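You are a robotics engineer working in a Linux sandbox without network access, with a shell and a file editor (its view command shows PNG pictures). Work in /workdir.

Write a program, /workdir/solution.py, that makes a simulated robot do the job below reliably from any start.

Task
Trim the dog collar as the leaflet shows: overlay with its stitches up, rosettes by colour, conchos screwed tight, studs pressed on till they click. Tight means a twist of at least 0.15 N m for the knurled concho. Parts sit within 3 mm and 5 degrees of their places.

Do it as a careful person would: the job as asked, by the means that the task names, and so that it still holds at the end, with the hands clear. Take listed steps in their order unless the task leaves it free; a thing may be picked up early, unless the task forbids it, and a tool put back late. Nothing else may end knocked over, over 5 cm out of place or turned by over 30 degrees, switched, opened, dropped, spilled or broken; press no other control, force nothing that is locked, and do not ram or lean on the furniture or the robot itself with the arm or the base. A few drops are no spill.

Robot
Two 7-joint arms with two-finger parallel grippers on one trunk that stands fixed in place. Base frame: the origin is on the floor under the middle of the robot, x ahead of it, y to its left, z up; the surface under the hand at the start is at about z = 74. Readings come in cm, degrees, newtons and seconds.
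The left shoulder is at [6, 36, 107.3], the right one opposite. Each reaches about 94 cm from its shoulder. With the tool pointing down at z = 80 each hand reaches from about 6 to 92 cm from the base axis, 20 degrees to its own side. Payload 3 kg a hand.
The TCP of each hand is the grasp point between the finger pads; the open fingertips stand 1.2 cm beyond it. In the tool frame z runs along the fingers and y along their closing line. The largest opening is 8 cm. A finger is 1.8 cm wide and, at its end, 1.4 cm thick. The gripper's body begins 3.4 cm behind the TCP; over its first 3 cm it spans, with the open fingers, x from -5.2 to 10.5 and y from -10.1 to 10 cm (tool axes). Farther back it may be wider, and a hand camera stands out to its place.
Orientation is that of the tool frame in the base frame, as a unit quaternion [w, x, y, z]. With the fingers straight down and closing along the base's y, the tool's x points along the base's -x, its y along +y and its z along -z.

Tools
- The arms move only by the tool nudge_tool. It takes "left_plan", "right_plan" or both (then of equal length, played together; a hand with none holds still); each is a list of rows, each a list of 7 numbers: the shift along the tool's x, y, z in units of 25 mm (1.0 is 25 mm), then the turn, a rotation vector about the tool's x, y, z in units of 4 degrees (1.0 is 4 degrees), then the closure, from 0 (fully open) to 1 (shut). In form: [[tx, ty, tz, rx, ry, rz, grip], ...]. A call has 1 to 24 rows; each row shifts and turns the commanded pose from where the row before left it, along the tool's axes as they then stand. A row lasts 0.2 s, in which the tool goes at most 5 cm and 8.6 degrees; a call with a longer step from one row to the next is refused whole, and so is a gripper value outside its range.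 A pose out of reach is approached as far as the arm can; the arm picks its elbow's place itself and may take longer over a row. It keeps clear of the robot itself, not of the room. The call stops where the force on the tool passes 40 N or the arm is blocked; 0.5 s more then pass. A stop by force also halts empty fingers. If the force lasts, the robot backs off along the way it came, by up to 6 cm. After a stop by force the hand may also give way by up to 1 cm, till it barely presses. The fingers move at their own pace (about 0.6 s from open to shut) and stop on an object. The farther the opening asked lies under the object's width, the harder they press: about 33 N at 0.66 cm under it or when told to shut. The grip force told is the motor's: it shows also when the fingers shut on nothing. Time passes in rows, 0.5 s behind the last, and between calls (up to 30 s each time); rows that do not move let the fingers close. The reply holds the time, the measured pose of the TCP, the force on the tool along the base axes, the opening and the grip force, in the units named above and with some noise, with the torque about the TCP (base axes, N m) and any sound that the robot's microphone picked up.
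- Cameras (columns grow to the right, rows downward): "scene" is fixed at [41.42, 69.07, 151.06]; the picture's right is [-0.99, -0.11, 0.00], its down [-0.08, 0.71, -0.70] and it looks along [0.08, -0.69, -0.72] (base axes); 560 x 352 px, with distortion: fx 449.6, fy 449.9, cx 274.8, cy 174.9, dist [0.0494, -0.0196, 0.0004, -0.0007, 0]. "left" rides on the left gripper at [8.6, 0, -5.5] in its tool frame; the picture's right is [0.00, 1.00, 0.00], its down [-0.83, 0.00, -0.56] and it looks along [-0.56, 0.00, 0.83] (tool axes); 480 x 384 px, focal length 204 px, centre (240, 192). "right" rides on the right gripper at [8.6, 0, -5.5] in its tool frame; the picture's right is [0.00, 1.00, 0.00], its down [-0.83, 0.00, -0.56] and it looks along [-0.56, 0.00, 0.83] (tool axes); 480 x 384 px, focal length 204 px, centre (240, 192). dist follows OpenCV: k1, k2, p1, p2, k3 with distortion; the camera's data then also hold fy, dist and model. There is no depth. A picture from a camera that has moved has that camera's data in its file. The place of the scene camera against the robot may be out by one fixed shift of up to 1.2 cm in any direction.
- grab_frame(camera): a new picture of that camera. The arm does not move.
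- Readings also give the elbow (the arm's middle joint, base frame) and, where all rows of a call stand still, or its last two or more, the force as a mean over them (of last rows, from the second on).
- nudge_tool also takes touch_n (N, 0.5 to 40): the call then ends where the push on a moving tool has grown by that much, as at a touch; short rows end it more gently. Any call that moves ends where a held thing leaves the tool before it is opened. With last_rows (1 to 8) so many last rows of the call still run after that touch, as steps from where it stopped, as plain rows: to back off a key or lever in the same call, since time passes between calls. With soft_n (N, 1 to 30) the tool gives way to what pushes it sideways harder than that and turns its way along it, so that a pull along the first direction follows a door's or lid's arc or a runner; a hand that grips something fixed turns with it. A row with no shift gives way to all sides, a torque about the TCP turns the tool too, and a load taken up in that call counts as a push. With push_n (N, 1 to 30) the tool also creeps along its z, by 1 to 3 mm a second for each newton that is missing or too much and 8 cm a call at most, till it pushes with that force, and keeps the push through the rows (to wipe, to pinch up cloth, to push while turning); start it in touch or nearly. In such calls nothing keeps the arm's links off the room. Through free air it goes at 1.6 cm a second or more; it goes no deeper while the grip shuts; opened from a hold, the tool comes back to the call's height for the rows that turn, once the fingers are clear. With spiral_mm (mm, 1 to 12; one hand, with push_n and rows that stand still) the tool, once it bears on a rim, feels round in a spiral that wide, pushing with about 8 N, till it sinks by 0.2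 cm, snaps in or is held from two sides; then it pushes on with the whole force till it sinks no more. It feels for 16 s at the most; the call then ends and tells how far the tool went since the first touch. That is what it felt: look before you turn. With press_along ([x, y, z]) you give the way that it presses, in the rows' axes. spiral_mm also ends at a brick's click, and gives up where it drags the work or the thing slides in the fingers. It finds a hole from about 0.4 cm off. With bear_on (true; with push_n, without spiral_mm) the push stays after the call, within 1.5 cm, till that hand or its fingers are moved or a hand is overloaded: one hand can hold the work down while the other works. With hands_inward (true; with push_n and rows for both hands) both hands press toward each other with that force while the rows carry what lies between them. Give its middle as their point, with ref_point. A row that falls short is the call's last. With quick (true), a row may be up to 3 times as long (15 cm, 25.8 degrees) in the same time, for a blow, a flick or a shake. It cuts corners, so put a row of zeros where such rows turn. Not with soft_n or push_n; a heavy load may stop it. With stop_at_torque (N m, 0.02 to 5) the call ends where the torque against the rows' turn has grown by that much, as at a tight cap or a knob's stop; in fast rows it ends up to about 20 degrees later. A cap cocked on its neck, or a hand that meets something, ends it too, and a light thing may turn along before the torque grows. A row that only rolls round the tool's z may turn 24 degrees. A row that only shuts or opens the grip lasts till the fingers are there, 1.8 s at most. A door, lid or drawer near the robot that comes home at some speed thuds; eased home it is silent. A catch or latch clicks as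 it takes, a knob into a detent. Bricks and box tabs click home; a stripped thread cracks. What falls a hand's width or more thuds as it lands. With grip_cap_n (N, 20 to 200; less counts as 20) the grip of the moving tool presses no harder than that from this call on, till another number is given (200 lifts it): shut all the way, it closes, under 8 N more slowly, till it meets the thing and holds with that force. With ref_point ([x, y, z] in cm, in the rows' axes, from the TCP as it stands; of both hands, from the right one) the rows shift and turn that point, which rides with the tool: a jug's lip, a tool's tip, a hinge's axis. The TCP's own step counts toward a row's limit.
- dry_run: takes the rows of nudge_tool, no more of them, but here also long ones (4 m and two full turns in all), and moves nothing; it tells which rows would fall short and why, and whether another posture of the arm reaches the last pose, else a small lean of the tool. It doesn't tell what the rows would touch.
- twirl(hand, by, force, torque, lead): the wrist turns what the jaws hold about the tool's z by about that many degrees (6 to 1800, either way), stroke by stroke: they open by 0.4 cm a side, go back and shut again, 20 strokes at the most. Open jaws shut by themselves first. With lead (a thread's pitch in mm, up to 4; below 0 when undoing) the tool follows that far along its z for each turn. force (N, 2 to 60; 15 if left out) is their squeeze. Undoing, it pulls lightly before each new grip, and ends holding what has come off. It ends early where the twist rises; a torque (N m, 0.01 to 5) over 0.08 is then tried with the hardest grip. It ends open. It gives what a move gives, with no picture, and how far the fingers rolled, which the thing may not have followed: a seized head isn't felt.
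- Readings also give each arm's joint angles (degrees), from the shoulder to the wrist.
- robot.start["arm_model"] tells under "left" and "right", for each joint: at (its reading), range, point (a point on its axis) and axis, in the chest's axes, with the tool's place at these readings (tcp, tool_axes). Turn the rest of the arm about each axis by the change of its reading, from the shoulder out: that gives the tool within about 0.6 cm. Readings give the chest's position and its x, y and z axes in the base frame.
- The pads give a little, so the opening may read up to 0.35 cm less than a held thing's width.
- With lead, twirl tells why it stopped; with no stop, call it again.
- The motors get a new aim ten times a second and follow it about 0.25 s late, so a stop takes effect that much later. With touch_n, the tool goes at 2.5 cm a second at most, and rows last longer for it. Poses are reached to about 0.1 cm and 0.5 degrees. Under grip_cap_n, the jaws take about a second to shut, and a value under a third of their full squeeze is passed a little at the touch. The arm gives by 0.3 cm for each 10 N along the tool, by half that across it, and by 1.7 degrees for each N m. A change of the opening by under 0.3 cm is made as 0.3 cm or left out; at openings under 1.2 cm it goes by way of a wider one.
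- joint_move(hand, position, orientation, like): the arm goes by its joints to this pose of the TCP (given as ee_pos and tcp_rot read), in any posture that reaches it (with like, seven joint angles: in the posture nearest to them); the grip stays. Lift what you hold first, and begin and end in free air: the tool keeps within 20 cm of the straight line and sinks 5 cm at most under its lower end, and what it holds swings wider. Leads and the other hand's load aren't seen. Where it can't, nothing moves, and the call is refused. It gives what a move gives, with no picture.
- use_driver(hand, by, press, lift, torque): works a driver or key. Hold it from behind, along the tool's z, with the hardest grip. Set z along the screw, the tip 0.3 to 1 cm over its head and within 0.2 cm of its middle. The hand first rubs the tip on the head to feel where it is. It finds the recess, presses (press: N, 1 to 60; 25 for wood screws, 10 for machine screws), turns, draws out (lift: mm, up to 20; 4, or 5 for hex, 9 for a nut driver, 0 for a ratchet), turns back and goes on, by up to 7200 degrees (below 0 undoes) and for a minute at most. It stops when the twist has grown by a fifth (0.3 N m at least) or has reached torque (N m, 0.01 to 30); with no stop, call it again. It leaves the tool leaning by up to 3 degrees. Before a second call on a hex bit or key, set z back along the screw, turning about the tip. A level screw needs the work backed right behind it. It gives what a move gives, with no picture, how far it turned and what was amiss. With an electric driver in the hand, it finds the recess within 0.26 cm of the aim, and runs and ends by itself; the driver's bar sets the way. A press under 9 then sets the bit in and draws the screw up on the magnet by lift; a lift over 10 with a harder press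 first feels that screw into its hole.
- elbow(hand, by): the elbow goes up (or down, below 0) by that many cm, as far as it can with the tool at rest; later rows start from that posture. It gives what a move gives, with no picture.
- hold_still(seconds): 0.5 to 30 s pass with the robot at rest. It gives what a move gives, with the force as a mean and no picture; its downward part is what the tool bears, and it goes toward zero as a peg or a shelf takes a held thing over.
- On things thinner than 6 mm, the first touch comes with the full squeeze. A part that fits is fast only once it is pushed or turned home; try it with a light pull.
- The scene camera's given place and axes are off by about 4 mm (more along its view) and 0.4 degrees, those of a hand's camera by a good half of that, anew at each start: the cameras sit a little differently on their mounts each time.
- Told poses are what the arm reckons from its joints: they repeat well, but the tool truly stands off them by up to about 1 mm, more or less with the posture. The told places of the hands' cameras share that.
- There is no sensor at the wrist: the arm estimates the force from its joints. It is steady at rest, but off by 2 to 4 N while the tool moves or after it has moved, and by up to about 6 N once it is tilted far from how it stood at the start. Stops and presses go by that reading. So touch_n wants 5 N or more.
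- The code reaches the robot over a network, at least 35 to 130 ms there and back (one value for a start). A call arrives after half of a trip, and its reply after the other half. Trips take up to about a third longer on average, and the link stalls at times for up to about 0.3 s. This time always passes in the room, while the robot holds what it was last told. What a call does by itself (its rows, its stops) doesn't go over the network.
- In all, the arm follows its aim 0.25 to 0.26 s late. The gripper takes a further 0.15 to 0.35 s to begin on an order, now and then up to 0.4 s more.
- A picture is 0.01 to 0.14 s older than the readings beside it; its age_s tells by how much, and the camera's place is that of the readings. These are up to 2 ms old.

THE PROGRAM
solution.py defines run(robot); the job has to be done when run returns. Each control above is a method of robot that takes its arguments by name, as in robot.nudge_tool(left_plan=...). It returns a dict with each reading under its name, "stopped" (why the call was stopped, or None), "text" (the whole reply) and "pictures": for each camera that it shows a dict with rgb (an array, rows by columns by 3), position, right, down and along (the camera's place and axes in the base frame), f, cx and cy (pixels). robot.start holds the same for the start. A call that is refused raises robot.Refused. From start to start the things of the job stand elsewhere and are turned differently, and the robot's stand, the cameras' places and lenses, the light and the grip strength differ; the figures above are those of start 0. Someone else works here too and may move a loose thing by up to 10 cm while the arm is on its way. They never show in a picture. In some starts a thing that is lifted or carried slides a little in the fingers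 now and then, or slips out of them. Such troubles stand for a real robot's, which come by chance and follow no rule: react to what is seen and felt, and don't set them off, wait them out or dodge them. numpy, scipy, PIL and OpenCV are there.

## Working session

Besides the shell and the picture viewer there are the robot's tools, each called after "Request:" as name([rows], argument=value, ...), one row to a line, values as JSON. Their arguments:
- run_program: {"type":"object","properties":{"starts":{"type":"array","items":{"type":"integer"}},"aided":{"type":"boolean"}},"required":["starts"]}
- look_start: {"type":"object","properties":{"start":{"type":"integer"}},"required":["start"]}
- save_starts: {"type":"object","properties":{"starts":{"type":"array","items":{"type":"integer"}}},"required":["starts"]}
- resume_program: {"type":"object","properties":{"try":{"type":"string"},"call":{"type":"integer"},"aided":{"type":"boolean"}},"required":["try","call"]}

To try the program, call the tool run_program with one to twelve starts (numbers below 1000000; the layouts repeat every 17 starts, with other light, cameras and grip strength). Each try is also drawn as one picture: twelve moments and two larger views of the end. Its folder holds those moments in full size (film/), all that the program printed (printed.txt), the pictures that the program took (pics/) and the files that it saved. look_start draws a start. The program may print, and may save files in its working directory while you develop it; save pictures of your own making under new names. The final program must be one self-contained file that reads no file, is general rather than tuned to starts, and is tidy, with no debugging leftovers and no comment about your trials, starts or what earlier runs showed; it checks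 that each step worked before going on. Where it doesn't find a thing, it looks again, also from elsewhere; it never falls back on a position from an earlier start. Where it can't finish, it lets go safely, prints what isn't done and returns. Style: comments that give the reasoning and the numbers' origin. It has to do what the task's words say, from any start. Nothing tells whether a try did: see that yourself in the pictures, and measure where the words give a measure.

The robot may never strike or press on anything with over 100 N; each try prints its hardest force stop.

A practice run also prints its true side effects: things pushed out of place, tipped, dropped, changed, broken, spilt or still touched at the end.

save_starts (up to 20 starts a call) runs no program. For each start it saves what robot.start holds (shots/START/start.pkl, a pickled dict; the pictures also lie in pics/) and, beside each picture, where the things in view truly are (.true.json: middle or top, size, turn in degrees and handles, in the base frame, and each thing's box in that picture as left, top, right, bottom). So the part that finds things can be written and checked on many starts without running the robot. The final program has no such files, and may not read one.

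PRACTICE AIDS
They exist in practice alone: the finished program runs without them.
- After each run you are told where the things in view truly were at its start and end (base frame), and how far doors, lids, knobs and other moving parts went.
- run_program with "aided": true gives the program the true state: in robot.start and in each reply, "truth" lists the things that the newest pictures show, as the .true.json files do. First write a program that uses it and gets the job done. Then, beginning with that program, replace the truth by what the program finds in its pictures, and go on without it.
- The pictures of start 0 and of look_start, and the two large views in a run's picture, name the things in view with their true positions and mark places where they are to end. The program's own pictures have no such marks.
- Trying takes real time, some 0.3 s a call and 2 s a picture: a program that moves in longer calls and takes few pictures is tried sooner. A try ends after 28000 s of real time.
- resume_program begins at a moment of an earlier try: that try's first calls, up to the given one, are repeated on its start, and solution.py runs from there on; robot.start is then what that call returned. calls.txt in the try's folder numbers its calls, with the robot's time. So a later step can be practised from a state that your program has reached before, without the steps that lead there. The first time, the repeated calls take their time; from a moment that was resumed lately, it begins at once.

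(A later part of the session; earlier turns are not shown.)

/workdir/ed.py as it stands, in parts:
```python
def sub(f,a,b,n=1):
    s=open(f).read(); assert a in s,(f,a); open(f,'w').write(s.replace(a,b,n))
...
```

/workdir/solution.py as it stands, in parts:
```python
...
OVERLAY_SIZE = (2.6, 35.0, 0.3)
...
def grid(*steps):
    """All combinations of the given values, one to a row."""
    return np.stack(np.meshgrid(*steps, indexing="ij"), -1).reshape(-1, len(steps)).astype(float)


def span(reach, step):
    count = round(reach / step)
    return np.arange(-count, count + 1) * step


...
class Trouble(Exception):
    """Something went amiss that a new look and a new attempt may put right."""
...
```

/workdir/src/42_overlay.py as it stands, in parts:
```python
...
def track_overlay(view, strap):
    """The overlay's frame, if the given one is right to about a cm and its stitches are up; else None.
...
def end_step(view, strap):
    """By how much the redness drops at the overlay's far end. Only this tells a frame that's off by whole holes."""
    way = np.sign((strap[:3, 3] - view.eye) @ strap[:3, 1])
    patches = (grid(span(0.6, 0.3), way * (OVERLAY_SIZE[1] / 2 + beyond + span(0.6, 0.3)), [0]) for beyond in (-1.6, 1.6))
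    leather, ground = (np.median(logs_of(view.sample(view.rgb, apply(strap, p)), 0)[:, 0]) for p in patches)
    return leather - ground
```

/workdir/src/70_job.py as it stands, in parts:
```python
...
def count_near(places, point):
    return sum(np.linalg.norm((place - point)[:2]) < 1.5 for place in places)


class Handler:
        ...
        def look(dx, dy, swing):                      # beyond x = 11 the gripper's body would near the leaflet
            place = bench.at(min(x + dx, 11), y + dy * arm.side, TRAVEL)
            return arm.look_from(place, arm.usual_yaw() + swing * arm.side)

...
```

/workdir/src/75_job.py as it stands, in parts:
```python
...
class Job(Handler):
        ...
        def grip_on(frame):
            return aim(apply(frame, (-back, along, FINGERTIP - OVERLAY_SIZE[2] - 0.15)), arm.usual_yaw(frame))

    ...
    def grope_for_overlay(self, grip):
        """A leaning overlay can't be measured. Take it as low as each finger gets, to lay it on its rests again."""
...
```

```bash
cd /workdir && cat src/10_head.py src/70_job.py src/75_job.py src/80_run.py
```

```text
"""Trim the dog collar: overlay, rosettes, conchos, studs, in the leaflet's order.

The holes leave under a millimetre of play on the posts, while the hand cameras are told up to
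4 mm wrong. So each hand first calibrates its camera on the collar's stitches, and from then on
measures every part, and the post it goes on, from close by just before it acts.

Lengths are in cm, angles in degrees, forces in N. Poses are 4 x 4 matrices in the base frame.
The collar's own frame lies on its top face at the middle post, with y towards the buckle.
"""
from collections import Counter, namedtuple
from contextlib import suppress
from functools import cache
from itertools import islice, product

import cv2
import numpy as np
from scipy.optimize import least_squares
from scipy.spatial.transform import Rotation

# ---------------------------------------------------------------- the kit, measured from pictures
TABLE_Z = 74.0                  # from the task; each hand refines it by touching the board
BOARD_THICK = 1.4
BOARD_X, BOARD_Y = (-18.5, 15.5), (-36.0, 36.0)      # its edges in the collar's frame
TABLE_X = -22.5                 # the table's near edge, likewise
COLLAR_THICK = 0.45
RAIL_X, RAIL_Y = (2.05, 3.05), (-24.6, 18.9)         # the two wooden rails of the jig
JIG = (-3.05, 3.05), (-30.0, 29.5)                   # with its end stops
LEAFLET_X = 18.0                # the leaflet's foot behind the board; it leans back from there
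POST_PITCH = 3.2                # posts -5 to 5; the even ones are tall and threaded
TALL_POSTS, SHORT_POSTS = (-4, -2, 0, 2, 4), (5, 3, 1, -1, -3, -5)
TALL_POST, SHORT_POST = 1.35, 0.85                   # heights over the collar
OVERLAY_SIZE = (2.6, 35.0, 0.3)
OVERLAY_AREA = (-1.3, 1.3), (-17.5, 17.5)            # once it is laid

# Two dashed seams at x = +-offset, from y = first to last; a dash has its middle at y = phase.
Seams = namedtuple("Seams", "offset first last pitch phase")
COLLAR_SEAMS = Seams(1.627, -25.0, 19.5, 0.502, -0.175)
OVERLAY_SEAMS = Seams(1.02, -17.0, 17.0, 0.503, 0.03)

UP = np.array([0.0, 0.0, 1.0])


# ---------------------------------------------------------------- poses
def turn(rotvec):
    return Rotation.from_rotvec(np.radians(rotvec)).as_matrix()


def pose(place, axes=np.eye(3)):
    result = np.eye(4)
    result[:3, :3], result[:3, 3] = axes, place
    return result


def moved(frame, change):
    """The frame shifted by change[:3] and turned by change[3:], both in its own axes."""
    return frame @ pose(change[:3], turn(change[3:]))


def apply(frame, points):
    return np.asarray(points, float) @ frame[:3, :3].T + frame[:3, 3]


def unit(vector):
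    return vector / (np.linalg.norm(vector, axis=-1, keepdims=True) + 1e-9)


def heading(direction):
    return np.degrees(np.arctan2(direction[1], direction[0]))


def angle_between(a, b):
    return np.degrees(np.arccos(np.clip(unit(a) @ unit(b), -1, 1)))


def grid(*steps):
    """All combinations of the given values, one to a row."""
    return np.stack(np.meshgrid(*steps, indexing="ij"), -1).reshape(-1, len(steps)).astype(float)


def span(reach, step):
    count = round(reach / step)
    return np.arange(-count, count + 1) * step


# ---------------------------------------------------------------- handling the loose parts
# Where to look for parts from: the TCP in the collar's frame and its height over the board.
LOOKOUTS = {"right": (-12, -13, 18), "left": (-12, 16, 18), "far": (3, 0, 25),
            "left end": (-12, 28, 20), "right end": (-12, -28, 20), "near": (-14, 2, 24),
            "far left": (2, 22, 18), "far right": (2, -22, 18)}
SURE, FAINT = 0.35, 0.22        # likeness: parts give 0.3 to 1.9, bare ground under 0.1, clutter up to 0.3


def count_near(places, point):
    return sum(np.linalg.norm((place - point)[:2]) < 1.5 for place in places)


class Handler:
    """Knows what lies where, and gets a wanted part upright into a hand. One arm works at a time."""

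    def __init__(self, robot):
        self.robot = robot
        self.arms = [Arm(robot, "left"), Arm(robot, "right")]
        self.arm = None             # the one at work; the other waits aside
        self.wanted = None          # the kind of part that is being fetched
        self.loose = []             # parts seen lying about
        self.mounted = []           # parts on the collar: lifting one could lift the collar with it
        self.pegs = []              # that rosettes were taken from
        self.rests = None           # the pose in which the overlay was first taken
        self.tried = []             # places where a part was to be taken
        self.mistaken = []          # places where a close look found none
        self.astray = False         # whether a part may have got onto the jig

    def use(self, arm):
        for other in self.arms:
            if other is not arm and self.arm in (None, other):
                other.park()
        self.arm = arm
        return arm

    def use_for(self, *points):
        """The arm at work, unless the other reaches these points with clearly more ease."""
        return self.use(min(self.arms, key=lambda arm: arm.strain(points) - 2 * (arm is self.arm)))

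    def post(self, number, height=0.0, collar=None):
        return apply(self.arm.bench.collar if collar is None else collar, (0, number * POST_PITCH, height))

    # ------------------------------------------------------------ knowing what lies where
    def survey(self, place):
        """Look down from this place, and take over what shows in place of what was thought to lie there."""
        arm = self.arm if self.arm.stretch(place) < REACH + 4 else self.use_for(place)
        view, bench, seen = arm.look_from(place, 0), arm.bench, []

        def apart(part, place, radius):
            return np.linalg.norm((part.centre - place)[:2]) > max(KINDS[part.kind].shape.radius, radius) + 0.4

        def rank(part):                               # a rosette's peg looks like a stud, but not the other way round
            return part.likeness + 2 * (KINDS[part.kind].shape is ROSETTE and part.likeness > 0.45)

        parts = [part for part in spot(view, bench) if part.kind != "stud" or not bench.on_jig(part.centre)]
        if self.wanted in ("concho", "stud"):         # studs only in their turn: bare tall posts are as yellow
            parts += metal_on_jig(view, bench, self.wanted)
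        for part in sorted(parts, key=rank, reverse=True):
            metal = KINDS[part.kind].shape is not ROSETTE
            # The far half's rests and pegs mimic metal parts, and so do the rails between the rosettes.
            if metal and bench.local(part.centre)[0] > (RAIL_X[1] if self.astray else -RAIL_X[1]):
                part = part._replace(likeness=0.6 * part.likeness)
            # The jig's posts, eyelets and buckle pass for parts, so there it takes more, and the ends are left out.
            room, enough = ((((-5, 5), (-18, 21)), SURE) if bench.on_jig(part.centre) else
                            (((TABLE_X, BOARD_X[1]), BOARD_Y), FAINT))
            # Mounted parts stand higher than loose ones, so they seem to lie farther along the line of sight.
            known = [view.on_level(view.project(o.place), part.centre[2]) for o in self.mounted + self.pegs * metal]
            if (part.likeness > enough and bench.within(part.centre, *room)
                    and all(apart(part, place, 0.7 if bench.on_jig(place) else 1.0) for place in known)
                    and all(apart(part, p.centre, KINDS[p.kind].shape.radius) for p in seen)):
                seen.append(part)
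        around = grid((-2, 2), (-2, 2), [0])
        self.loose = seen + [old for old in self.loose if all(apart(old, new.centre, 1.1) for new in seen) and not
                             (view.shows(old.centre + around).all() and unit(old.centre - view.eye)[2] < -0.7)]

    def obstacles(self):
        parts = [Obstacle(p.centre, KINDS[p.kind].shape.radius + 0.2, p.centre[2] + 1.0) for p in self.loose
                 if p.likeness > SURE or p.likeness > FAINT and self.arm.bench.local(p.centre)[0] < 0]
        posts = [Obstacle(self.post(n), 0.3, self.post(n, SHORT_POST if n % 2 else TALL_POST)[2]) for n in range(-5, 6)]
        return parts + posts + self.mounted + self.pegs

    def free_spots(self, near):
        """Places on the board's open near half, well away from its edges and from all parts, the best first."""
        arm, obstacles = self.arm, self.obstacles()

        def cost(spot):
            room = min(np.linalg.norm((spot - o.place)[:2]) - o.radius for o in obstacles)
            return np.linalg.norm((spot - near)[:2]) + 20 * max(5 - room, 0) + 10 * arm.strain([spot])

        return sorted((arm.bench.at(x, y) for x, y in grid(np.arange(-13.5, -7, 1.5), span(30, 1.5))), key=cost)

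    def choose(self, kind, target):
        """The part of this kind to take next: an easy one first, and looking about unless one is sure."""
        def sure(part):
            return part.kind == kind and part.likeness > SURE and not count_near(self.mistaken, part.centre)

        def effort(part):
            awkward = not self.arm.bench.within(part.centre, BOARD_X, BOARD_Y, -1)
            # One that has failed waits till its neighbours are gone; not so on the jig, where it's in the way.
            failures = count_near(self.tried, part.centre) // 2 * (not self.arm.bench.on_jig(part.centre))
            failures += count_near(self.mistaken, part.centre)
            return (np.linalg.norm(part.centre - target) + 40 * awkward + 100 * failures
                    + 1000 * max(SURE - part.likeness, 0) + 50 * (part.likeness < SURE))

        self.wanted = kind
        first = {ROSETTE: "far", CONCHO: "left", STUD: "right"}[KINDS[kind].shape]
        for lookout in sorted(LOOKOUTS, key=lambda name: name != first):
            if any(map(sure, self.loose)):
                break
            self.survey(self.arm.bench.at(*LOOKOUTS[lookout]))
        self.astray |= not any(map(sure, self.loose))
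        parts = [part for part in self.loose if part.kind == kind]
        if not parts:
            raise Trouble(f"no {kind} is to be found")
        return min(parts, key=effort)

    def inspect(self, loose):
        """Look at the part from close by; its pose, and the views."""
        arm, bench, shape = self.arm, self.arm.bench, KINDS[loose.kind].shape
        self.loose = [part for part in self.loose if part is not loose]
        self.tried.append(loose.centre)
        x, y, _ = bench.local(loose.centre)

        def look(dx, dy, swing):                      # beyond x = 11 the gripper's body would near the leaflet
            place = bench.at(min(x + dx, 11), y + dy * arm.side, TRAVEL)
            return arm.look_from(place, arm.usual_yaw() + swing * arm.side)

        # The camera stands 8.6 out from the fingers: the first view is nearly from above.
        views = [look(0, -6.5, 0), look(-4, -2, 0), look(4, -2, 0)]
        part = locate(shape, views, loose.centre, bench.ground)
        if abs(self.settled(shape, part).axis[2]) < 1 or part.axis[2] < 0 and shape is not ROSETTE:
            # Which end is which, and how far it tilts, shows only from all round.
            more = [look(0, 0, swing) for swing in (-85, 85, 150)]
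            views += [view for view in more if not bench.hides(view, part.centre)]
            part = locate(shape, views, loose.centre, bench.ground)
        fixed = [o for o in self.mounted + self.pegs * (shape is not ROSETTE) if o.top + 0.25 > part.centre[2]]
        if (sorted(likeness(shape, view, part) for view in views)[-2] < FAINT
                or any(np.linalg.norm((part.centre - o.place)[:2]) < 1.0 for o in fixed)
                or not any(has_colour(view, bench, loose.kind, part.centre[None])[0] for view in views)):
            self.mistaken.append(loose.centre)
            raise Trouble(f"no loose {loose.kind} lies where one was seen")
        return self.settled(shape, part), views

    def settled(self, shape, part):
        """The part as it has to lie: flat if nearly so, and on the ground if close to it."""
        axis = -part.axis if shape is ROSETTE and part.axis[2] < 0 else part.axis
        if abs(axis[2]) > np.cos(np.radians(LEVEL)):
            axis = UP * np.sign(axis[2])
            resting = self.arm.bench.ground(part.centre, 0) + shape.height / 2
            if abs(part.centre[2] - resting) < 0.3:
                return Found(np.append(part.centre[:2], resting), axis, part.score)
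        return Found(part.centre, axis, part.score)

    # ------------------------------------------------------------ picking up and putting down
    def pick(self, loose):
        """Pick a part up; True if it is held fit to go on a post."""
        arm, shape = self.arm, KINDS[loose.kind].shape
        part, views = self.inspect(loose)
        petal = petal_of(views, part) if shape is ROSETTE else None
        around = [o for o in self.obstacles() if 0.5 < np.linalg.norm((o.place - part.centre)[:2]) < 16]  # not under it
        grip = next((g for g in islice(grips(arm, shape, part, petal, around), 40) if arm.can_reach(g.tool)), None)
        if grip is None or arm.bench.on_jig(part.centre) and count_near(self.tried, part.centre) % 3 == 0:
            self.rake(shape, part, around)
            raise Trouble(f"the fingers find no room at the {loose.kind}")
        # A last look from right above the grip, as things may be moved while the arm is on its way.
        arm.travel(raised(grip.tool, 3.6))
        arm.open(grip.opening)
        last, better = arm.look(), part
        if not arm.bench.hides(last, part.centre):
            better = self.settled(shape, refine(shape, views + [last], part, turning=abs(part.axis[2]) < 1))
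            if likeness(shape, last, better, share=1) < 0.15:
                raise Trouble(f"the {loose.kind} is gone from its place")
        self.reach_down(pose(grip.tool[:3, 3] + better.centre - part.centre, grip.tool[:3, :3]), loose.kind)
        arm.grasp(loose.kind, grip.width, better.centre, better.axis)
        if shape is ROSETTE and better.centre[2] > arm.bench.top + 0.8 and not arm.bench.on_jig(better.centre):
            self.pegs.append(Obstacle(better.centre, 1.0, better.centre[2] + 0.6))
        square = petal is None or abs(off_square(petal @ grip.tool[:3, :3], 0)) < 3
        # Held deeper than this, the fingertips would meet the collar before the part is on its post.
        return square and angle_between(arm.held.axis, -UP) < 3 and arm.held.centre[2] > 0.5

    def rake(self, shape, part, obstacles):
        """Move a part out of a nook where the fingers can't get at it. One on the table is too near its edge."""
        arm = self.arm
        for tool, shift in islice(strokes(arm, shape, part, obstacles), 40):
            if arm.bench.within(part.centre, BOARD_X, BOARD_Y) and arm.can_reach(tool):
                arm.travel(raised(tool, 3.2))
                arm.shut()
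                arm.move(raised(tool, 1.6), step=1)
< truncated lines 273-381 >
...w))
        arm.shut()
        touch = aim(spot + FINGERTIP * UP, yaw)
        arm.move(raised(touch, 2.2), step=2)
        if arm.feel(raised(touch, 0.8), step=0.3) or not arm.feel(raised(touch, -1.0)):     # any higher, it's a part
            raise Trouble("the board wasn't felt where it was seen")
        bench = Bench(raised(arm.bench.collar, arm.tool[2, 3] - FINGERTIP - arm.bench.top))
        arm.travel(aim(bench.at(0, 0, TRAVEL), yaw))
        views = [arm.look()]
        # Turning shows where the camera sits on the hand; two heights show which way it looks.
        views += [arm.look_from(bench.at(0, y * arm.side, height), yaw + swing * arm.side) for y, height, swing in
                  ((2, 8.5, 90), (2, 8.5, 45), (2, 8.5, 0), (2, 8.5, -45), (2, 8.5, -90), (6, TRAVEL, 0))]
        result = calibrate(views, bench.collar)
        if result is None:
            raise Trouble(f"the {arm.name} camera's views of the collar don't agree")
        arm.correction, arm.bench = result[0], Bench(result[1])
        arm.middle += finger_middle(views[0])

    def read_colours(self):
        """Read the leaflet, pitched so that it shows above the fingers.

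        It takes two like readings that name just the rosettes that were seen, or four that don't.
        """
        arm, votes = self.arm, Counter()
        lying = sorted(part.kind for part in self.loose if KINDS[part.kind].shape is ROSETTE and part.likeness > SURE)
        for (x, height), y in product(((0, 24), (2, 21), (-3, 26)), (0, -5, 5)):
            self.colours = read_leaflet(arm.look_from(arm.bench.at(x, y, height), 0, -35), arm.bench)
            if self.colours:
                votes[self.colours] += 1 + (sorted(self.colours) == lying)
                if votes[self.colours] >= 4:
                    return
        raise Stuck("the leaflet can't be read")

    # ------------------------------------------------------------ over the posts
    def see_collar(self):
        """Measure the collar from where the hand is, so that the arm's errors there cancel."""
        arm, here = self.arm, self.arm.tool
        self.collar = track_seams(arm.look(), arm.bench.collar, COLLAR_SEAMS)
        for change in ((-3, 0, -1, 0, 0, 0), (0, 0, -2, 0, 0, 30), (0, 0, -2, 0, 0, -30)):
            if self.collar is None:
                arm.move(moved(here, change), step=1.5)
                self.collar = track_seams(arm.look(), arm.bench.collar, COLLAR_SEAMS)
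                arm.move(here, step=1.5)
        if self.collar is None:
            raise Stuck("the collar is no longer in its place")

    def thread_on(self, first_touch, depth):
        """Lower the held part from where it meets a post's tip; True if it sank about this deep."""
        arm = self.arm

        def sunk():
            return first_touch[2, 3] - arm.tool[2, 3]

        arm.close_in(first_touch, 0.3)
        arm.feel(raised(first_touch, -depth - 0.15))
        if -0.35 < sunk() < depth - 0.13:             # any higher, it stands on something other than the tip
            arm.play(arm.still(3), push_n=8, spiral_mm=4)
        return sunk() > max(depth - 0.2, depth / 2)   # the part's height in the fingers is known to 0.15

    def over(self, post, height):
        return aim(self.post(post, height, self.collar), self.arm.usual_yaw(self.collar))

    def gap_under(self, shape, post):
        """Rise and look how far the part stands over its seat, to about a mm; None if it isn't on the post."""
        arm, mount = self.arm, MOUNTS[shape]
        centre = self.post(post, mount.seat + shape.height / 2, self.collar)
        arm.move(raised(arm.tool, 1.5), step=0.8)
        for swing in (0, 45, -45):                    # from some sides a shiny wall only mirrors its ground
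            arm.travel(self.over(post, mount.seat + shape.height + 3.6) @ pose((0, 0, 0), turn(swing * UP)))
            view = arm.look()
            shifts = grid([0], span(0.12, 0.03), span(0.9, 0.02)) @ arm.tool[:3, :3].T
            seen = best_shift(shape, [view], centre, UP, shifts, 0.7)
            gap = (seen.centre - centre)[2]
            if likeness(shape, view, seen, share=1) > mount.likeness and -0.35 < gap < mount.gap:
                return gap
        return None

    # ------------------------------------------------------------ the overlay
    def take_overlay(self):
        """Pick the overlay up by its middle."""
        for x, y in ((4, 0), (0, 6), (0, -6), (-8, 0), (-14, 0)):
            rough = find_overlay(self.arm.look_from(self.arm.bench.at(x, y, 25), 0), self.arm.bench)
            if rough is not None:
                break
        else:
            raise Trouble("the overlay isn't to be seen")
        arm = self.use_for(rough[:3, 3], self.post(0))
        bench, strap = arm.bench, rough
        arm.travel(aim(bench.at(0, 0, TRAVEL), arm.usual_yaw()))          # the overlay will hide the collar here
        self.see_collar()
        self.tried.append(rough[:3, 3])
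        # The leaflet leans over the board's far edge, within the gripper's half width of the overlay.
        # So the hand stays back, opened wide, and its far finger draws the overlay along the rests.
        x, y, _ = bench.local(rough[:3, 3])
        back = np.clip(x - 11.5, 0, 1.5)
        along = POST_PITCH / 2 - y % POST_PITCH if abs(x) < 4.5 else 0    # by the collar, the fingers go between posts
        arm.open(OVERLAY_SIZE[0] + 1.0 + 2 * back)

        def grip_on(frame):
            return aim(apply(frame, (-back, along, FINGERTIP - OVERLAY_SIZE[2] - 0.15)), arm.usual_yaw(frame))

        for height in (5, 4):
            arm.travel(raised(grip_on(strap), height))
            strap = track_overlay(arm.look(), strap)
            if strap is None:
                if count_near(self.tried, rough[:3, 3]) > 1:
                    self.grope_for_overlay(grip_on(rough))
                raise Trouble("the overlay doesn't lie flat where it was seen")
        grip = grip_on(strap)
        grip[2, 3] = max(grip[2, 3], self.floors_under(grip).max() + FINGERTIP + 0.06)
        self.reach_down(grip, "overlay")
        arm.open(OVERLAY_SIZE[0] + 0.5)
        arm.grasp("overlay", OVERLAY_SIZE[0], strap[:3, 3], UP)
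        if self.rests is None:
            self.rests = arm.held.origin

    def floors_under(self, grip):
        """The height of board or bare jig under each finger's way to the overlay's edge."""
        bench = self.arm.bench
        return bench.top + COLLAR_THICK * bench.within(apply(grip, grid([0], (-2.2, 2.2), [0])), *JIG, 0.9)

    def grope_for_overlay(self, grip):
        """A leaning overlay can't be measured. Take it as low as each finger gets, to lay it on its rests again."""
        arm, floors = self.arm, self.floors_under(grip)
        opening = OVERLAY_SIZE[0] + 1.6
        grip = moved(grip, (0, 0, 0, np.degrees((floors[0] - floors[1]) / opening), 0, 0))
        grip[2, 3] = floors.mean() + FINGERTIP + 0.15
        arm.open(opening)
        arm.move(raised(grip, 3), step=2)
        if arm.feel(grip, step=0.25):
            arm.move(raised(arm.tool, 0.25))
        arm.grasp("overlay", OVERLAY_SIZE[0] - 0.1, arm.tool[:3, 3], UP)  # it is narrower for its lean

    def mount_overlay(self):
        self.take_overlay()
        arm, seat = self.arm, raised(self.collar, OVERLAY_SIZE[2])
        # A third of a degree uses up the holes' play at the outer posts, so the later tries feel for it.
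        for twist in (0, 0, 0.3, -0.3):
            arm.travel(aim(arm.bench.at(0, 0, TRAVEL), arm.usual_yaw()))
            strap = track_overlay(arm.look(), pose(apply(arm.tool, arm.held.centre), seat[:3, :3]))
            if strap is None:
                raise Trouble("the overlay has shifted in the fingers")
            tool = moved(seat, (0, 0, 0, 0, 0, twist)) @ np.linalg.inv(strap) @ arm.tool
            if self.thread_on(raised(tool, TALL_POST), TALL_POST - 0.25):     # then the fingertips meet the collar
                break
        else:
            raise Trouble("the overlay doesn't go over the posts")
        arm.open(OVERLAY_SIZE[0] + 0.9)
        arm.move(raised(arm.tool, 4.5), step=1.5)
        strap = track_seams(arm.look(), seat, OVERLAY_SEAMS)
        if strap is None or np.linalg.norm((strap - seat)[:3, 3]) > 0.25:
            raise Trouble("the overlay doesn't lie flat on the collar")

    # ------------------------------------------------------------ rosettes, conchos and studs
    def mount(self, kind, post):
        """Bring a part onto its post, unless an earlier attempt has left one there, and fasten it."""
        shape = KINDS[kind].shape
        if self.lowered != (kind, post) or not self.still_on(shape, post):
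            self.set_on(kind, post)
        centre = self.post(post, MOUNTS[shape].seat + shape.height / 2)
        self.mounted.append(Obstacle(centre, shape.radius, centre[2] + shape.height / 2))
        self.loose = [part for part in self.loose if np.linalg.norm((part.centre - centre)[:2]) > 0.9]
        if shape is CONCHO:
            self.tighten(post)
        if shape is STUD:
            self.press(post)

    def hover(self, post, height, offset=np.eye(4)):
        self.collar = self.arm.bench.collar
        self.arm.travel(self.over(post, height) @ offset)
        self.see_collar()

    def still_on(self, shape, post):
        self.use_for(self.post(post)).open(8)
        self.hover(post, TRAVEL)
        return self.gap_under(shape, post) is not None

    def set_on(self, kind, post):
        """Fetch a part, drop it over its post and see that it sits there."""
        self.fetch(kind, self.post(post))
        arm, shape = self.arm, KINDS[kind].shape
        tip, offset = (SHORT_POST if post % 2 else TALL_POST) + shape.height / 2, pose(-arm.held.centre)
        self.lowered = kind, post                     # even one that slips on the way may land on its post
        for each in self.arms:
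            each.clicked = False
        self.hover(post, tip + 2.0, offset)
        if not self.thread_on(self.over(post, tip) @ offset, MOUNTS[shape].drop) and not arm.clicked:
            raise Trouble(f"the {kind} doesn't go on its post")
        arm.open(2 * shape.radius + 0.9)
        if self.gap_under(shape, post) is None and not arm.clicked:
            raise Trouble(f"the {kind} doesn't sit on its post")

    def vacant(self, kind):
        """The fingers have the last word: where they find no part, the next attempt fetches one."""
        self.lowered, self.astray = None, True
        self.mounted.pop()
        return Trouble(f"the fingers find no {kind} on the post")

    def tighten(self, post):
        """Screw a concho home. The fingertips stay 2.5 mm over the short posts, which their circle crosses."""
        arm, turned = self.arm, 0
        grip = self.over(post, SHORT_POST + FINGERTIP + 0.25)
        arm.travel(raised(grip, 2.2))
        # A third over the 0.15 N m asked, as the wrist only estimates it; less if the pads slip before that.
        for torque in [0.2] * 6 + [0.17]:
            # The hand creeps up by as much as 0.6 mm a stroke, so it's set anew after every three.
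            arm.open(2 * CONCHO.radius + 0.9)
            self.reach_down(grip, "concho")
            arm.shut()
            if arm.reading("grip_width") < CONCHO.radius:
                raise self.vacant("concho")
            arm.reply = self.robot.twirl(hand=arm.name, by=450, force=15, torque=torque, lead=THREAD_LEAD)
            turned += arm.reply.get("fingers rolled", 0)
            if "rose to the torque" in arm.reply["text"]:
                break
        else:
            raise Trouble("the concho doesn't come tight")
        arm.open(2 * CONCHO.radius + 0.9)
        # A concho that has caught askew binds early and high. Home, it stands 3 mm lower than loose.
        gap = self.gap_under(CONCHO, post)
        if turned < THREAD_TURN - 90 and (gap is None or gap > 0.2):
            raise Trouble("the concho isn't down on its rosette")

    def press(self, post):
        """Press a stud home with the shut fingertips; a grip on its smooth wall can slip before the click."""
        arm = self.arm
        if any(each.clicked for each in self.arms):
            return
        top = self.over(post, MOUNTS[STUD].seat + STUD.height + FINGERTIP)
        arm.travel(raised(top, 2.4))
        arm.shut()
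        arm.move(raised(top, 0.8), step=1)
        touched = arm.feel(raised(top, -0.5)) or arm.tool[2, 3] > top[2, 3] - 0.35
        # The arm gives 0.3 cm for 10 N, so each row adds about 6 N. The studs click at about 20 N.
        for _ in range(8):
            if touched and not arm.clicked and arm.reading("force")[2] < 30:
                arm.play([[0, 0, 0.08, 0, 0, 0, arm.closure]])
        arm.move(raised(top, 1.0), step=1)
        if not arm.clicked:
            raise self.vacant("stud")

    # ------------------------------------------------------------ the whole
    def attempt(self, step, *arguments):
        """Do a step; after a mishap clear the hand, look where things now lie, and do it again."""
        for repeat in range(14):
            try:
                if repeat:
                    place = self.arm.tool[:3, 3]
                    self.clear_hand()
                    self.survey(np.append(place[:2] - (3, 0), self.arm.bench.top + 19))
                return step(*arguments)
            except Trouble as trouble:
                reason = str(trouble)
                self.astray |= self.lowered == arguments                  # it happened on the way to the post
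                print(f"Once more: {reason}.")
        raise Stuck(reason)

    def lay_overlay(self):
        self.attempt(self.mount_overlay)

    def set_rosettes(self):
        for post, kind in zip(TALL_POSTS[::-1], self.colours):
            self.attempt(self.mount, kind, post)

    def screw_conchos(self):
        for post in TALL_POSTS:
            self.attempt(self.mount, "concho", post)

    def press_studs(self):
        for post in SHORT_POSTS:
            self.attempt(self.mount, "stud", post)

    def withdraw(self):
        """Leave nothing in the hand, and the hand clear of the work. What can't be set down is let go of."""
        arm = self.arm or self.arms[0]
        for step in [self.clear_hand] * bool(arm.held) + [arm.let_go, arm.rise]:
            try:
                step()
            except (Trouble, self.robot.Refused) as trouble:
                print(f"While withdrawing: {trouble}.")


def run(robot):
    job = Job(robot)
    stages = [("reading the leaflet", job.prepare), ("the overlay", job.lay_overlay),
              ("the rosettes", job.set_rosettes), ("the conchos", job.screw_conchos), ("the studs", job.press_studs)]
    try:
        while stages:
            stages[0][1]()
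            stages.pop(0)
        print("The collar is trimmed.")
    except (Stuck, Trouble, robot.Refused) as reason:
        print(f"Not finished: {', '.join(name for name, _ in stages)}. The reason: {reason}.")
    job.withdraw()
```

```bash
cd /workdir && cat src/50_arm.py src/60_grasp.py
```

```text
# ---------------------------------------------------------------- the arms
class Trouble(Exception):
    """Something went amiss that a new look and a new attempt may put right."""


class Short(Trouble):
    """The arm didn't get all the way."""


class Stuck(Exception):
    """The job can't go on."""


FINGERTIP = 1.2                 # beyond the TCP
FOLDED, REACH = 31.0, 79.5      # from the shoulder, seen from above, with the fingers down
EASY = (42.0, 70.0)             # the stretch that leaves the wrist room to lean
# By the arm's model, the wrist's joints lie so far behind and beside the TCP, and at most so far from the shoulder.
WRIST_BEHIND, WRIST_BESIDE, ARM_LENGTH = 20.7, 8.8, 71.9
TRAVEL = 5.6                    # TCP over the board: the fingertips clear mounted conchos by 1.7 cm

# A part as the fingers hold it: its centre and axis in the tool frame, and the pose it was taken in.
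Held = namedtuple("Held", "kind centre axis origin")


def aim(place, yaw, pitch=0.0):
    """A tool pose with the fingers down. At yaw 0 the camera is on the robot's side; pitch lifts it."""
    return pose(place, turn(yaw * UP) @ np.diag([-1.0, 1.0, -1.0]) @ turn((0, pitch, 0)))


def raised(tool, by):
    return pose(tool[:3, 3] + by * UP, tool[:3, :3])


class Arm:
    def __init__(self, robot, name):
        self.robot, self.name = robot, name
        self.side = 1 if name == "left" else -1
        self.shoulder = np.array([6.0, 36.0 * self.side, 107.3])
        self.reply = robot.start
        self.posture = self.reading("joint angles")
        self.cramped = False                # it has fallen short since it last had that posture
        self.clicked = False
        self.closure = 0.0
        self.held = None                    # what the fingers carry, and their opening on it
        self.held_width = 0.0
        self.correction = np.zeros(6)       # of the camera's place
        self.middle = 0.0                   # of the fingers, from the told TCP along the tool's y
        self.bench = None                   # as this arm reckons it; the two differ by a mm or two

    def reading(self, name):
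        return self.reply[f"{self.name}_{name}"]

    @property
    def tool(self):
        w, x, y, z = self.reading("tcp_rot")
        return pose(self.reading("ee_pos"), Rotation.from_quat([x, y, z, w]).as_matrix()) @ pose((0, self.middle, 0))

    def yaw_of(self, tool):
        """The tool's yaw, counted within the wrist's range: that is wide on the arm's own side."""
        return self.side * ((self.side * (heading(tool[:3, 1]) - 90) + 250) % 360 - 250)

    def usual_yaw(self, strap=None):
        """The yaw at which the fingers close across the collar, with the camera on the arm's own side."""
        return heading((self.bench.collar if strap is None else strap)[:3, 0]) - 90 * self.side

    def stretch(self, point):
        return np.linalg.norm((point - self.shoulder)[:2])

    def strain(self, points):
        """By how much the worst of the points is too near or too far for an easy reach."""
        return max(0, *(max((EASY[0] - s) / 2, s - EASY[1]) for s in map(self.stretch, points)))

    def suits(self, tool):
        """Whether the pose is in reach and leaves the wrist clear of its stop, where it would flip over.

        By the arm's model, joint 6 stands at the stretch less 32 with the fingers down on the table,
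        loses 1.7 degrees for each that the hand leans towards the shoulder, and ends at -33.
        A leaning hand needs some reach to spare, to rise and come upright again.
        """
        place, fingers = tool[:3, 3], tool[:3, 2]
        lean = np.degrees(np.arcsin(fingers[:2] @ unit((place - self.shoulder)[:2])))
        out = place - self.shoulder
        length = np.hypot(out @ fingers - WRIST_BEHIND, np.linalg.norm(np.cross(out, fingers)) - WRIST_BESIDE)
        return (self.stretch(place) > FOLDED and self.stretch(place) - 32 - 1.7 * lean > -15
                and length < ARM_LENGTH + 0.3 - 5 * np.hypot(*fingers[:2]))

    def rows(self, start, end, step, swing=8):
        """Rows from one pose to another, each at most so many cm and degrees long."""
        start, end = (frame @ pose((0, -self.middle, 0)) for frame in (start, end))
        shift = end[:3, 3] - start[:3, 3]
        rotvec = Rotation.from_matrix(start[:3, :3].T @ end[:3, :3]).as_rotvec(degrees=True)
        count = int(max(np.linalg.norm(shift) / step, np.linalg.norm(rotvec) / swing)) + 1
        return [[*map(float, shift @ start[:3, :3] @ turn(rotvec * k / count) / count / 2.5),
                 *map(float, rotvec / count / 4), self.closure] for k in range(count)]

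    def play(self, rows, **options):
        """Run the rows; True if a touch or force stopped them."""
        for first in range(0, len(rows), 24):
            self.reply = self.robot.nudge_tool(**{f"{self.name}_plan": rows[first:first + 24]}, **options)
            self.clicked |= "snap" in (self.reply.get("heard") or "")
            self.check_hold()
            if self.reply["stopped"]:
                return True
        return False

    def check_hold(self):
        if self.held and self.reading("grip_width") < self.held_width - 0.5:
            kind, self.held = self.held.kind, None
            raise Trouble(f"the {kind} slipped out of the fingers")

    def still(self, count=1):
        return [[0, 0, 0, 0, 0, 0, self.closure]] * count

    def move(self, target, step=4.5):
        """Rows start from the measured pose, so that each move also takes out the last one's error."""
        if self.play(self.rows(self.tool, target, step)):
            raise Trouble(f"the {self.name} arm was stopped: {self.reply['stopped']}")
        if np.linalg.norm((self.tool - target)[:3, 3]) > 2.5 or angle_between(self.tool[:3, 2], target[:3, 2]) > 8:
            self.cramped = True
            raise Short(f"the {self.name} arm fell short")

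    def feel(self, target, force=7, step=0.1):
        """Move slowly till a touch; the force reading is off by up to 4 N, so 7 N is the least to trust."""
        return self.play(self.rows(self.tool, target, step), touch_n=force)

    def route(self, target):
        """Poses that lead up, across and down, so that the hand passes over everything on the board."""
        start = self.tool
        height = (self.bench.top if self.bench else TABLE_Z + BOARD_THICK) + TRAVEL
        if max(angle_between(frame[:3, 2], -UP) for frame in (start, target)) > 10:
            height += 2.5                             # a leaning hand's body hangs lower than its fingers
        first, last = (raised(frame, max(height - frame[2, 3], 0)) for frame in (start, target))
        yaws = self.yaw_of(start), self.yaw_of(target)
        poses = [first] if first[2, 3] > start[2, 3] + 0.5 else []
        if abs(yaws[1] - yaws[0]) > 140:              # the short way round may be past the wrist's stop
            poses.append(aim((first + last)[:3, 3] / 2, np.mean(yaws)))
        return poses + ([last, target] if last[2, 3] > target[2, 3] + 0.1 else [target])

    def can_reach(self, target):
        if not self.suits(target):
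            return False
        poses = [self.tool] + self.route(target)
        rows = [row for start, end in zip(poses, poses[1:]) for row in self.rows(start, end, 30, 45)]
        return f"{self.name} hand would fall short" not in self.robot.dry_run(**{f"{self.name}_plan": rows})

    def travel(self, target):
        for stop in self.route(target):
            self.move(stop, 2.5 if self.held else 4.5)          # a part that slips out shouldn't be flung far

    def close_in(self, target, height):
        """Come down to this height over the target.

        Friction swallows moves under a mm, so sideways errors are taken out along with the steps down.
        """
        for extra in (1.0, 0.5, 0.0):
            if self.feel(raised(target, height + extra), step=0.4 if extra else 0.25):
                return

    def open(self, width):
        self.held = None
        self.closure = max(1 - width / 8, 0.0)
        self.play(self.still())

    def let_go(self):
        self.open(max(self.reading("grip_width") + 0.6, 2))

    def shut(self):
        self.closure = 1.0
        self.play(self.still(2))

    def grasp(self, kind, width, centre, axis):
        """Shut on a part that is this wide between the fingers, and lift it."""
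        self.shut()
        self.held_width = self.reading("grip_width")
        if not -0.45 < self.held_width - width < 0.2:           # the pads give by up to 0.35
            raise Trouble(f"the fingers didn't get the {kind} by its sides")
        # Closing centres the part between the fingers and squares it to them.
        centre, axis = apply(np.linalg.inv(self.tool), centre), axis @ self.tool[:3, :3]
        square = (0, 1, 0) if abs(axis[1]) > 0.7 else (1, 0, 1)
        self.held = Held(kind, centre * (1, 0, 1), unit(axis * square), self.tool)
        self.move(raised(self.tool, 1.5), step=0.8)

    def look(self):
        # A picture is up to 0.14 s older than its pose, so the arm has to be quite at rest.
        self.play(self.still())
        picture = self.robot.grab_frame(camera=self.name)["pictures"][self.name]
        return View(picture, self.tool, self.reading("grip_width"), self.correction)

    def look_from(self, place, yaw, pitch=0.0):
        """A view past the open fingers from this place of the TCP, or from the nearest one within reach."""
        outward = unit((place - self.shoulder) * (1, 1, 0))
        excess = self.stretch(place) - np.clip(self.stretch(place), FOLDED, REACH)
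        with suppress(Short):                         # a view from elsewhere is still a true one
            self.travel(aim(place - excess * outward, yaw, pitch))
        self.closure = 0.0
        return self.look()

    def straighten(self):
        """Return to the starting posture if the elbow has wandered off or the wrist has turned over."""
        if self.cramped or abs(self.reading("joint angles")[4]) > 100:
            place = [45, 20 * self.side, TABLE_Z + 30]                    # well clear of the board and the leaflet
            with suppress(Short):
                self.move(raised(self.tool, TABLE_Z + 24 - self.tool[2, 3]))
                self.travel(aim(place, 0))
            with suppress(self.robot.Refused):
                self.reply = self.robot.joint_move(hand=self.name, position=place, orientation=[0, 0, 1, 0],
                                                   like=self.posture)
            self.cramped = False

    def rise(self):
        """To where the hands wait for work: some 25 over the board."""
        self.travel(aim(self.bench.at(-4, 0, 25), 0) if self.bench else raised(self.tool, 4))

    def park(self):
        """Out of the other arm's way: 18 beyond the board's end, and as far from the wall behind the table's."""
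        y = self.bench.collar[1, 3] + (BOARD_Y[1] + 18) * self.side if self.bench else 46 * self.side
        with suppress(Short):
            self.travel(raised(self.tool, 4))
        self.travel(aim((40, y, TABLE_Z + 26), 0))


# ---------------------------------------------------------------- planning a grip
Obstacle = namedtuple("Obstacle", "place radius top")
Grip = namedtuple("Grip", "tool opening width")
LEAN_UP, LEAN_DOWN = 52, 28     # pitch at which the gripper's body, or its camera, nearly meets the board
LEVEL = 12                      # a part that tilts less lies flat
STROKE = 3.0                    # how far a part is moved out of a nook: from the overlay to beyond a rail


@cache
def hand_points(opening):
    """The hand's lower outline in the tool frame: fingers, body and camera."""
    across = opening / 2 + np.linspace(0, 1.4, 4)
    return np.vstack([grid(span(0.9, 0.45), np.r_[across, -across], [FINGERTIP, 0.4, -0.5]),
                      grid([-5.1], span(10, 1), [-4.3]), grid(span(2.5, 1.25), span(10, 1), [-3.4]),
                      grid([7, 8.8, 10.5], span(2.4, 1.2), [-4.3])])


def skyline(points, bench, obstacles, margin):
    """The height of what lies under the points, with everything widened by the margin."""
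    heights = bench.ground(points, margin)
    behind = bench.local(points)[:, 0] + margin - LEAFLET_X
    heights[behind > 0] = bench.top + 1.2 * behind[behind > 0]
    for place, radius, top in obstacles:
        near = np.hypot(*(points - place)[:, :2].T) < radius + margin
        heights[near] = np.maximum(heights[near], top)
    return heights


def headroom(points, bench, obstacles, margin):
    return (points[:, 2] - skyline(points, bench, obstacles, margin)).min()


def signed_tilt(axis, yaw):
    """The part's tilt towards the camera's side of a hand at this yaw."""
    return np.degrees(np.arctan2(axis @ aim((0, 0, 0), yaw)[:3, 0], axis[2]))


def turn_to_rest(tilt, most):
    """How far to turn a part so that it comes to rest as near upright as it can.

    From 42 degrees the parts drop onto their base (they would topple at 52), and within 14 degrees
    of lying on their side they stay there (a concho falls back on its face at 17).
    """
    for rest, slack in ((0, 42), (90, 14)):
        if tilt - most <= rest + slack:
            return min(tilt - rest, most)
    return 0.0


def approaches(arm, shape, axis, petal):
    """Ways to grip a part that lies so, as (cost, yaw, pitch, width). The cost is in degrees of tilt left."""
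    usual, tilt = arm.usual_yaw(), angle_between(axis, UP)
    if tilt <= LEVEL and shape is ROSETTE:            # taken by two petals' tips, it comes square onto the collar
        square = usual + off_square(petal, usual)
        return [(0.3 * abs(off) + 4 * (off % 30), square + off, 0, 2 * shape.radius) for off in span(150, 15)]
    if tilt <= LEVEL:
        return [(0.05 * abs(off), usual + off, 0, 2 * shape.radius) for off in span(150, 15)]
    inverted = tilt >= 180 - LEVEL
    # The fingers close across the axis; a few degrees off, they turn the part as they shut.
    yaws = ([(usual + off, 0) for off in span(150, 15)] if inverted else
            [(heading(axis) + half + off, 0.7 * abs(off)) for half in span(360, 180) for off in span(14, 7)])
    options = []
    for (yaw, cost), pitch in product(yaws, range(-LEAN_DOWN, LEAN_UP + 1, 4)):
        lean = 180 if inverted else signed_tilt(axis, yaw)
        most = LEAN_UP - pitch if lean > 0 else LEAN_DOWN + pitch
        done = turn_to_rest(abs(lean), most - 3)      # with a little to spare for the measured poses
        cost += abs(lean) - done + 0.3 * max(done - most + 25, 0) + 0.3 * abs(pitch) + 0.05 * abs(yaw - usual)
        options.append((cost, yaw, pitch, 2 * shape.radius))
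    if abs(tilt - 90) < LEVEL:                        # hemmed in at its sides, it is taken by its ends
        options += [(200, heading(axis) + quarter, 0, shape.height) for quarter in (-270, -90, 90, 270)]
    return options


def grips(arm, shape, part, petal, obstacles):
    """Grips that keep the hand clear of everything, the best first."""
    options = [o for o in approaches(arm, shape, part.axis, petal) if -190 < o[1] * arm.side < 65]  # the wrist's range
    # Depth is from the TCP to the wall's middle. A part that stands flat needs the fingertips to end
    # over its base; a tilted one is held the safer the nearer it is to the pads' middle.
    depths = [0.3, 0.5, 0.7] * int(angle_between(part.axis, UP) > LEVEL) + [0.85, 0.92, 1.0, 1.07, 1.14]
    # Tight spots call for less play, smaller margins, and a grip off the fingers' middle.
    fits = [(toll + 40 * abs(aside) + 25 * depth, play, margin, gap, pose((aside, 0, -depth)))
            for toll, play, margin, gap in ((0, 1.0, 0.6, 0.13), (6, 0.8, 0.3, 0.13), (20, 0.6, 0.12, 0.06))
            for aside in (0, 0.25, -0.25, 0.45, -0.45) for depth in depths]
    waist, done = part.centre + shape.waist * part.axis, set()
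    for option, (_, play, margin, gap, offset) in sorted(product(options, fits), key=lambda c: c[0][0] + c[1][0]):
        _, yaw, pitch, width = option
        if option not in done:
            tool = aim(waist, yaw, pitch) @ offset
            if not arm.suits(tool):
                done.add(option)
            elif headroom(apply(tool, hand_points(width + play)), arm.bench, obstacles, margin) > gap:
                done.add(option)
                yield Grip(tool, width + play, width)


def strokes(arm, shape, part, obstacles):
    """Poses of the shut fingertips, each with a shift that takes the part towards open board.

    They push it from behind where they find room there, and else draw it along by its top.
    """
    bench, path = arm.bench, np.linspace(0, STROKE, 7)[:, None, None]
    top = np.append((part.centre + shape.waist * part.axis)[:2], part.centre[2] + shape.underside(-part.axis))

    def roughness(way):                               # of the part's path; the near half is the more open one
        points = (part.centre + path * way + shape.radius * CIRCLE).reshape(-1, 3)
        return abs(skyline(points, bench, obstacles, 0.1) - bench.top).mean() + 0.03 * way @ bench.collar[:3, 0]

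    def room(tool, way):
        return headroom((apply(tool, hand_points(0)) + path * way).reshape(-1, 3), bench, obstacles, 0.1)

    ways, behind = sorted(CIRCLE, key=roughness)[:5], np.hypot(shape.radius, shape.height / 2) + 0.1
    for way, (quarter, half) in product(ways, ((0, 0.9), (180, 0.9), (90, 1.4), (270, 1.4))):   # half the fingertips
        tool = aim(top - (behind + half) * way, heading(way) + quarter)
        tool = raised(tool, 0.1 - room(tool, way))
        if tool[2, 3] - FINGERTIP < top[2] - shape.height / 3 and abs(arm.yaw_of(tool) - arm.usual_yaw()) < 100:
            yield tool, pose(STROKE * way)
    # In a nook the fingertips may have to stand off the part's middle. Behind it is best, as a rolling part lags.
    offsets = grid(span(0.55, 0.55), span(1.0, 0.5), [-FINGERTIP])
    for way in ways:
        tools = [aim(top, arm.usual_yaw() + swing) @ pose(offset)
                 for swing in (0, 45, -45, 90, -90) for offset in offsets]
        for tool in sorted(tools, key=lambda tool: np.linalg.norm((tool[:3, 3] - top + 0.6 * way)[:2])):
            if room(tool, way) > 0.05:
                yield raised(tool, -0.6), pose(STROKE * way)
```

```bash
cd /workdir && cat > /tmp/fix.py <<'EOF'
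from ed import sub
sub('src/75_job.py', """            strap = track_overlay(arm.look(), strap)
            if strap is None:
                if count_near(self.tried, rough[:3, 3]) > 1:
                    self.grope_for_overlay(grip_on(rough))
                raise Trouble("the overlay doesn't lie flat where it was seen")
""", """            view = arm.look()
            strap = track_overlay(view, strap)
            if strap is None:
                if again:
                    self.grope_for_overlay(grip_on(rough))
                raise Trouble("the overlay doesn't lie flat where it was seen")
        if not again and end_step(view, strap) < 0.15:                    # a true end gives over 0.3, else under 0.05
            raise Trouble("the overlay has been moved")
""")
sub('src/75_job.py', """        self.tried.append(rough[:3, 3])
        # The leaflet leans""", """        again = count_near(self.tried, rough[:3, 3])                      # an earlier look found it at the same place
        self.tried.append(rough[:3, 3])
        # The leaflet leans""")
sub('src/42_overlay.py', """    patches = (grid(span(0.6, 0.3), way * (OVERLAY_SIZE[1] / 2 + beyond + span(0.6, 0.3)), [0]) for beyond in (-1.6, 1.6))
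""", """    patch = grid(span(0.6, 0.3), way * OVERLAY_SIZE[1] / 2 + span(0.6, 0.3), [0])
    patches = (patch + (0, way * beyond, 0) for beyond in (-1.6, 1.6))
""")
EOF
PYTHONPATH=. python3 /tmp/fix.py; awk 'length>120' src/*.py; cat src/*.py > solution.py; python3 -c "import solution"; python3 -m pyflakes solution.py 2>&1 | head; sed -n 185,256p src/70_job.py; sed -n 1,45p src/75_job.py
```

```text
python3.13: No module named pyflakes
            if arm.bench.within(part.centre, BOARD_X, BOARD_Y) and arm.can_reach(tool):
                arm.travel(raised(tool, 3.2))
                arm.shut()
                arm.move(raised(tool, 1.6), step=1)
                arm.feel(tool, step=0.15)
                arm.feel(shift @ arm.tool, force=12, step=0.25)           # the force tells if the part jams
                return

    def reach_down(self, tool, kind):
        arm = self.arm
        arm.move(raised(tool, 2.2), step=2)
        if arm.feel(raised(tool, 0.6), step=0.3) or (arm.feel(tool, step=0.2) and arm.tool[2, 3] > tool[2, 3] + 0.25):
            raise Trouble(f"the fingers met something at the {kind}")

    def resting_poses(self, near):
        """Poses that set the held part on the board, those that leave it nearest to upright first.

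        The hand always leans away from the robot, where the wrist has room to bend. So a part that
        tilts away from the camera is set down with its top towards the robot, right for the next grip.
        """
        arm, held = self.arm, self.arm.held
        shape = KINDS[held.kind].shape
        lean = 0 if held.axis[1] else np.degrees(np.arctan2(held.axis[0], -held.axis[2]))     # were the hand upright
        lean += 360 * (lean < -140)
        now = np.degrees(np.arcsin(arm.tool[2, 0]))
        way, limit = (1, LEAN_UP) if lean > 0 else (-1, LEAN_DOWN)
        yaw = arm.yaw_of(arm.tool) if abs(lean) < LEVEL else arm.usual_yaw() + 90 * way * arm.side
        outline, obstacles = hand_points(arm.held_width + 1), self.obstacles()
        for most, spot in product(range(limit, -1, -4), self.free_spots(near)[:80]):
            tool = aim(spot, yaw, now + way * turn_to_rest(way * (lean - now), most - way * now))
            tool[:3, 3] += shape.underside(tool[:3, :3] @ held.axis) * UP - tool[:3, :3] @ held.centre
            tool = raised(tool, max(spot[2] - apply(tool, outline)[:, 2].min(), 0))     # a finger may land first
            if headroom(apply(tool, outline[outline[:, 2] < -3]), arm.bench, obstacles, 0.8) > 0.05 and arm.suits(tool):
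                yield tool

    def put_down(self, near):
        arm, held = self.arm, self.arm.held
        if held.kind == "overlay":
            tool = held.origin if self.rests is None else self.rests
        else:
            tool = next(filter(arm.can_reach, islice(self.resting_poses(near), 40)), held.origin)
        arm.travel(raised(tool, 1.0))
        arm.feel(raised(tool, -0.7))
        arm.open(arm.held_width + 0.9)
        if held.kind != "overlay":
            self.loose.append(Loose(held.kind, apply(arm.tool, held.centre), 2.0))
        arm.play(arm.still(3))
        arm.move(raised(arm.tool, 2.0), step=0.6)

    def fetch(self, kind, target):
        """Get an upright part of this kind into the hand of an arm that reaches the target."""
        for _ in range(6):
            loose = self.choose(kind, target)
            both = min(max(arm.stretch(loose.centre), arm.stretch(target)) for arm in self.arms) <= REACH
            arm = self.use_for(loose.centre, target) if both else self.use_for(loose.centre)
            ready = self.pick(loose)
            if ready and arm.stretch(target) <= REACH + 1:
                return
            self.put_down(arm.bench.at(-11, 0) if ready else loose.centre)
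        raise Trouble(f"the {kind} won't stand upright")

    def clear_hand(self):
        """Set down what the hand still holds, and take the hand up."""
        arm = self.arm
        if arm.held:
            arm.move(raised(arm.tool, 1.5), step=0.8)
            self.put_down(arm.tool[:3, 3])
        arm.let_go()
        arm.move(raised(arm.tool, 2), step=1)
        arm.straighten()


# ---------------------------------------------------------------- the job
# For each part: its seat's height over the collar; how far it drops over its post's tip (a rosette right
# down, the others till thread or catch begins); the most it may then stand over its seat; and the likeness
# halfway between what pictures give with the part on the post and without it.
Mount = namedtuple("Mount", "seat drop gap likeness")
MOUNTS = {ROSETTE: Mount(OVERLAY_SIZE[2], TALL_POST - OVERLAY_SIZE[2] - 0.1, 0.3, 0.5),
          CONCHO: Mount(OVERLAY_SIZE[2] + ROSETTE.height, 0.3, 0.6, 0.29),
          STUD: Mount(OVERLAY_SIZE[2], 0.4, 0.45, 0.52)}
THREAD_TURN, THREAD_LEAD = 1440, 0.7          # degrees till a concho is home, and mm a turn


class Job(Handler):
    def __init__(self, robot):
        super().__init__(robot)
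        self.colours = None
        self.collar = None          # its frame as last seen from the post in hand
        self.lowered = None         # the kind and post of a part that may already be on

    # ------------------------------------------------------------ getting ready
    def prepare(self):
        arm = self.use(self.arms[0])
        for place in ((48, 0, 102), (42, 8, 106), (56, -6, 106)):
            collar = find_jig(arm.look_from(np.array(place), 0))
            if collar is not None:
                break
        else:
            raise Stuck("the collar's jig isn't to be seen")
        for arm in self.arms:
            arm.bench = Bench(collar)
        for arm, lookouts in zip(self.arms, (("far", "left"), ("right",))):
            self.use(arm)
            for name in lookouts:
                self.survey(arm.bench.at(*LOOKOUTS[name]))
            self.attempt(self.calibrate, arm)
        self.read_colours()

    def calibrate(self, arm):
        """Touch the board for its height, then see the collar from all round."""
        self.use(arm)
        spot, yaw = self.free_spots(arm.bench.at(-8, 0))[0], arm.usual_yaw()
        arm.travel(aim(spot + TRAVEL * UP, yaw))
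        arm.shut()
        touch = aim(spot + FINGERTIP * UP, yaw)
        arm.move(raised(touch, 2.2), step=2)
        if arm.feel(raised(touch, 0.8), step=0.3) or not arm.feel(raised(touch, -1.0)):     # any higher, it's a part
```

```bash
cd /workdir && cp -r src src_v25 && cp solution.py final_b.py.txt && md5sum solution.py
```

```text
65e47d96fca080f0bf3da8b72f88c82c  solution.py
```

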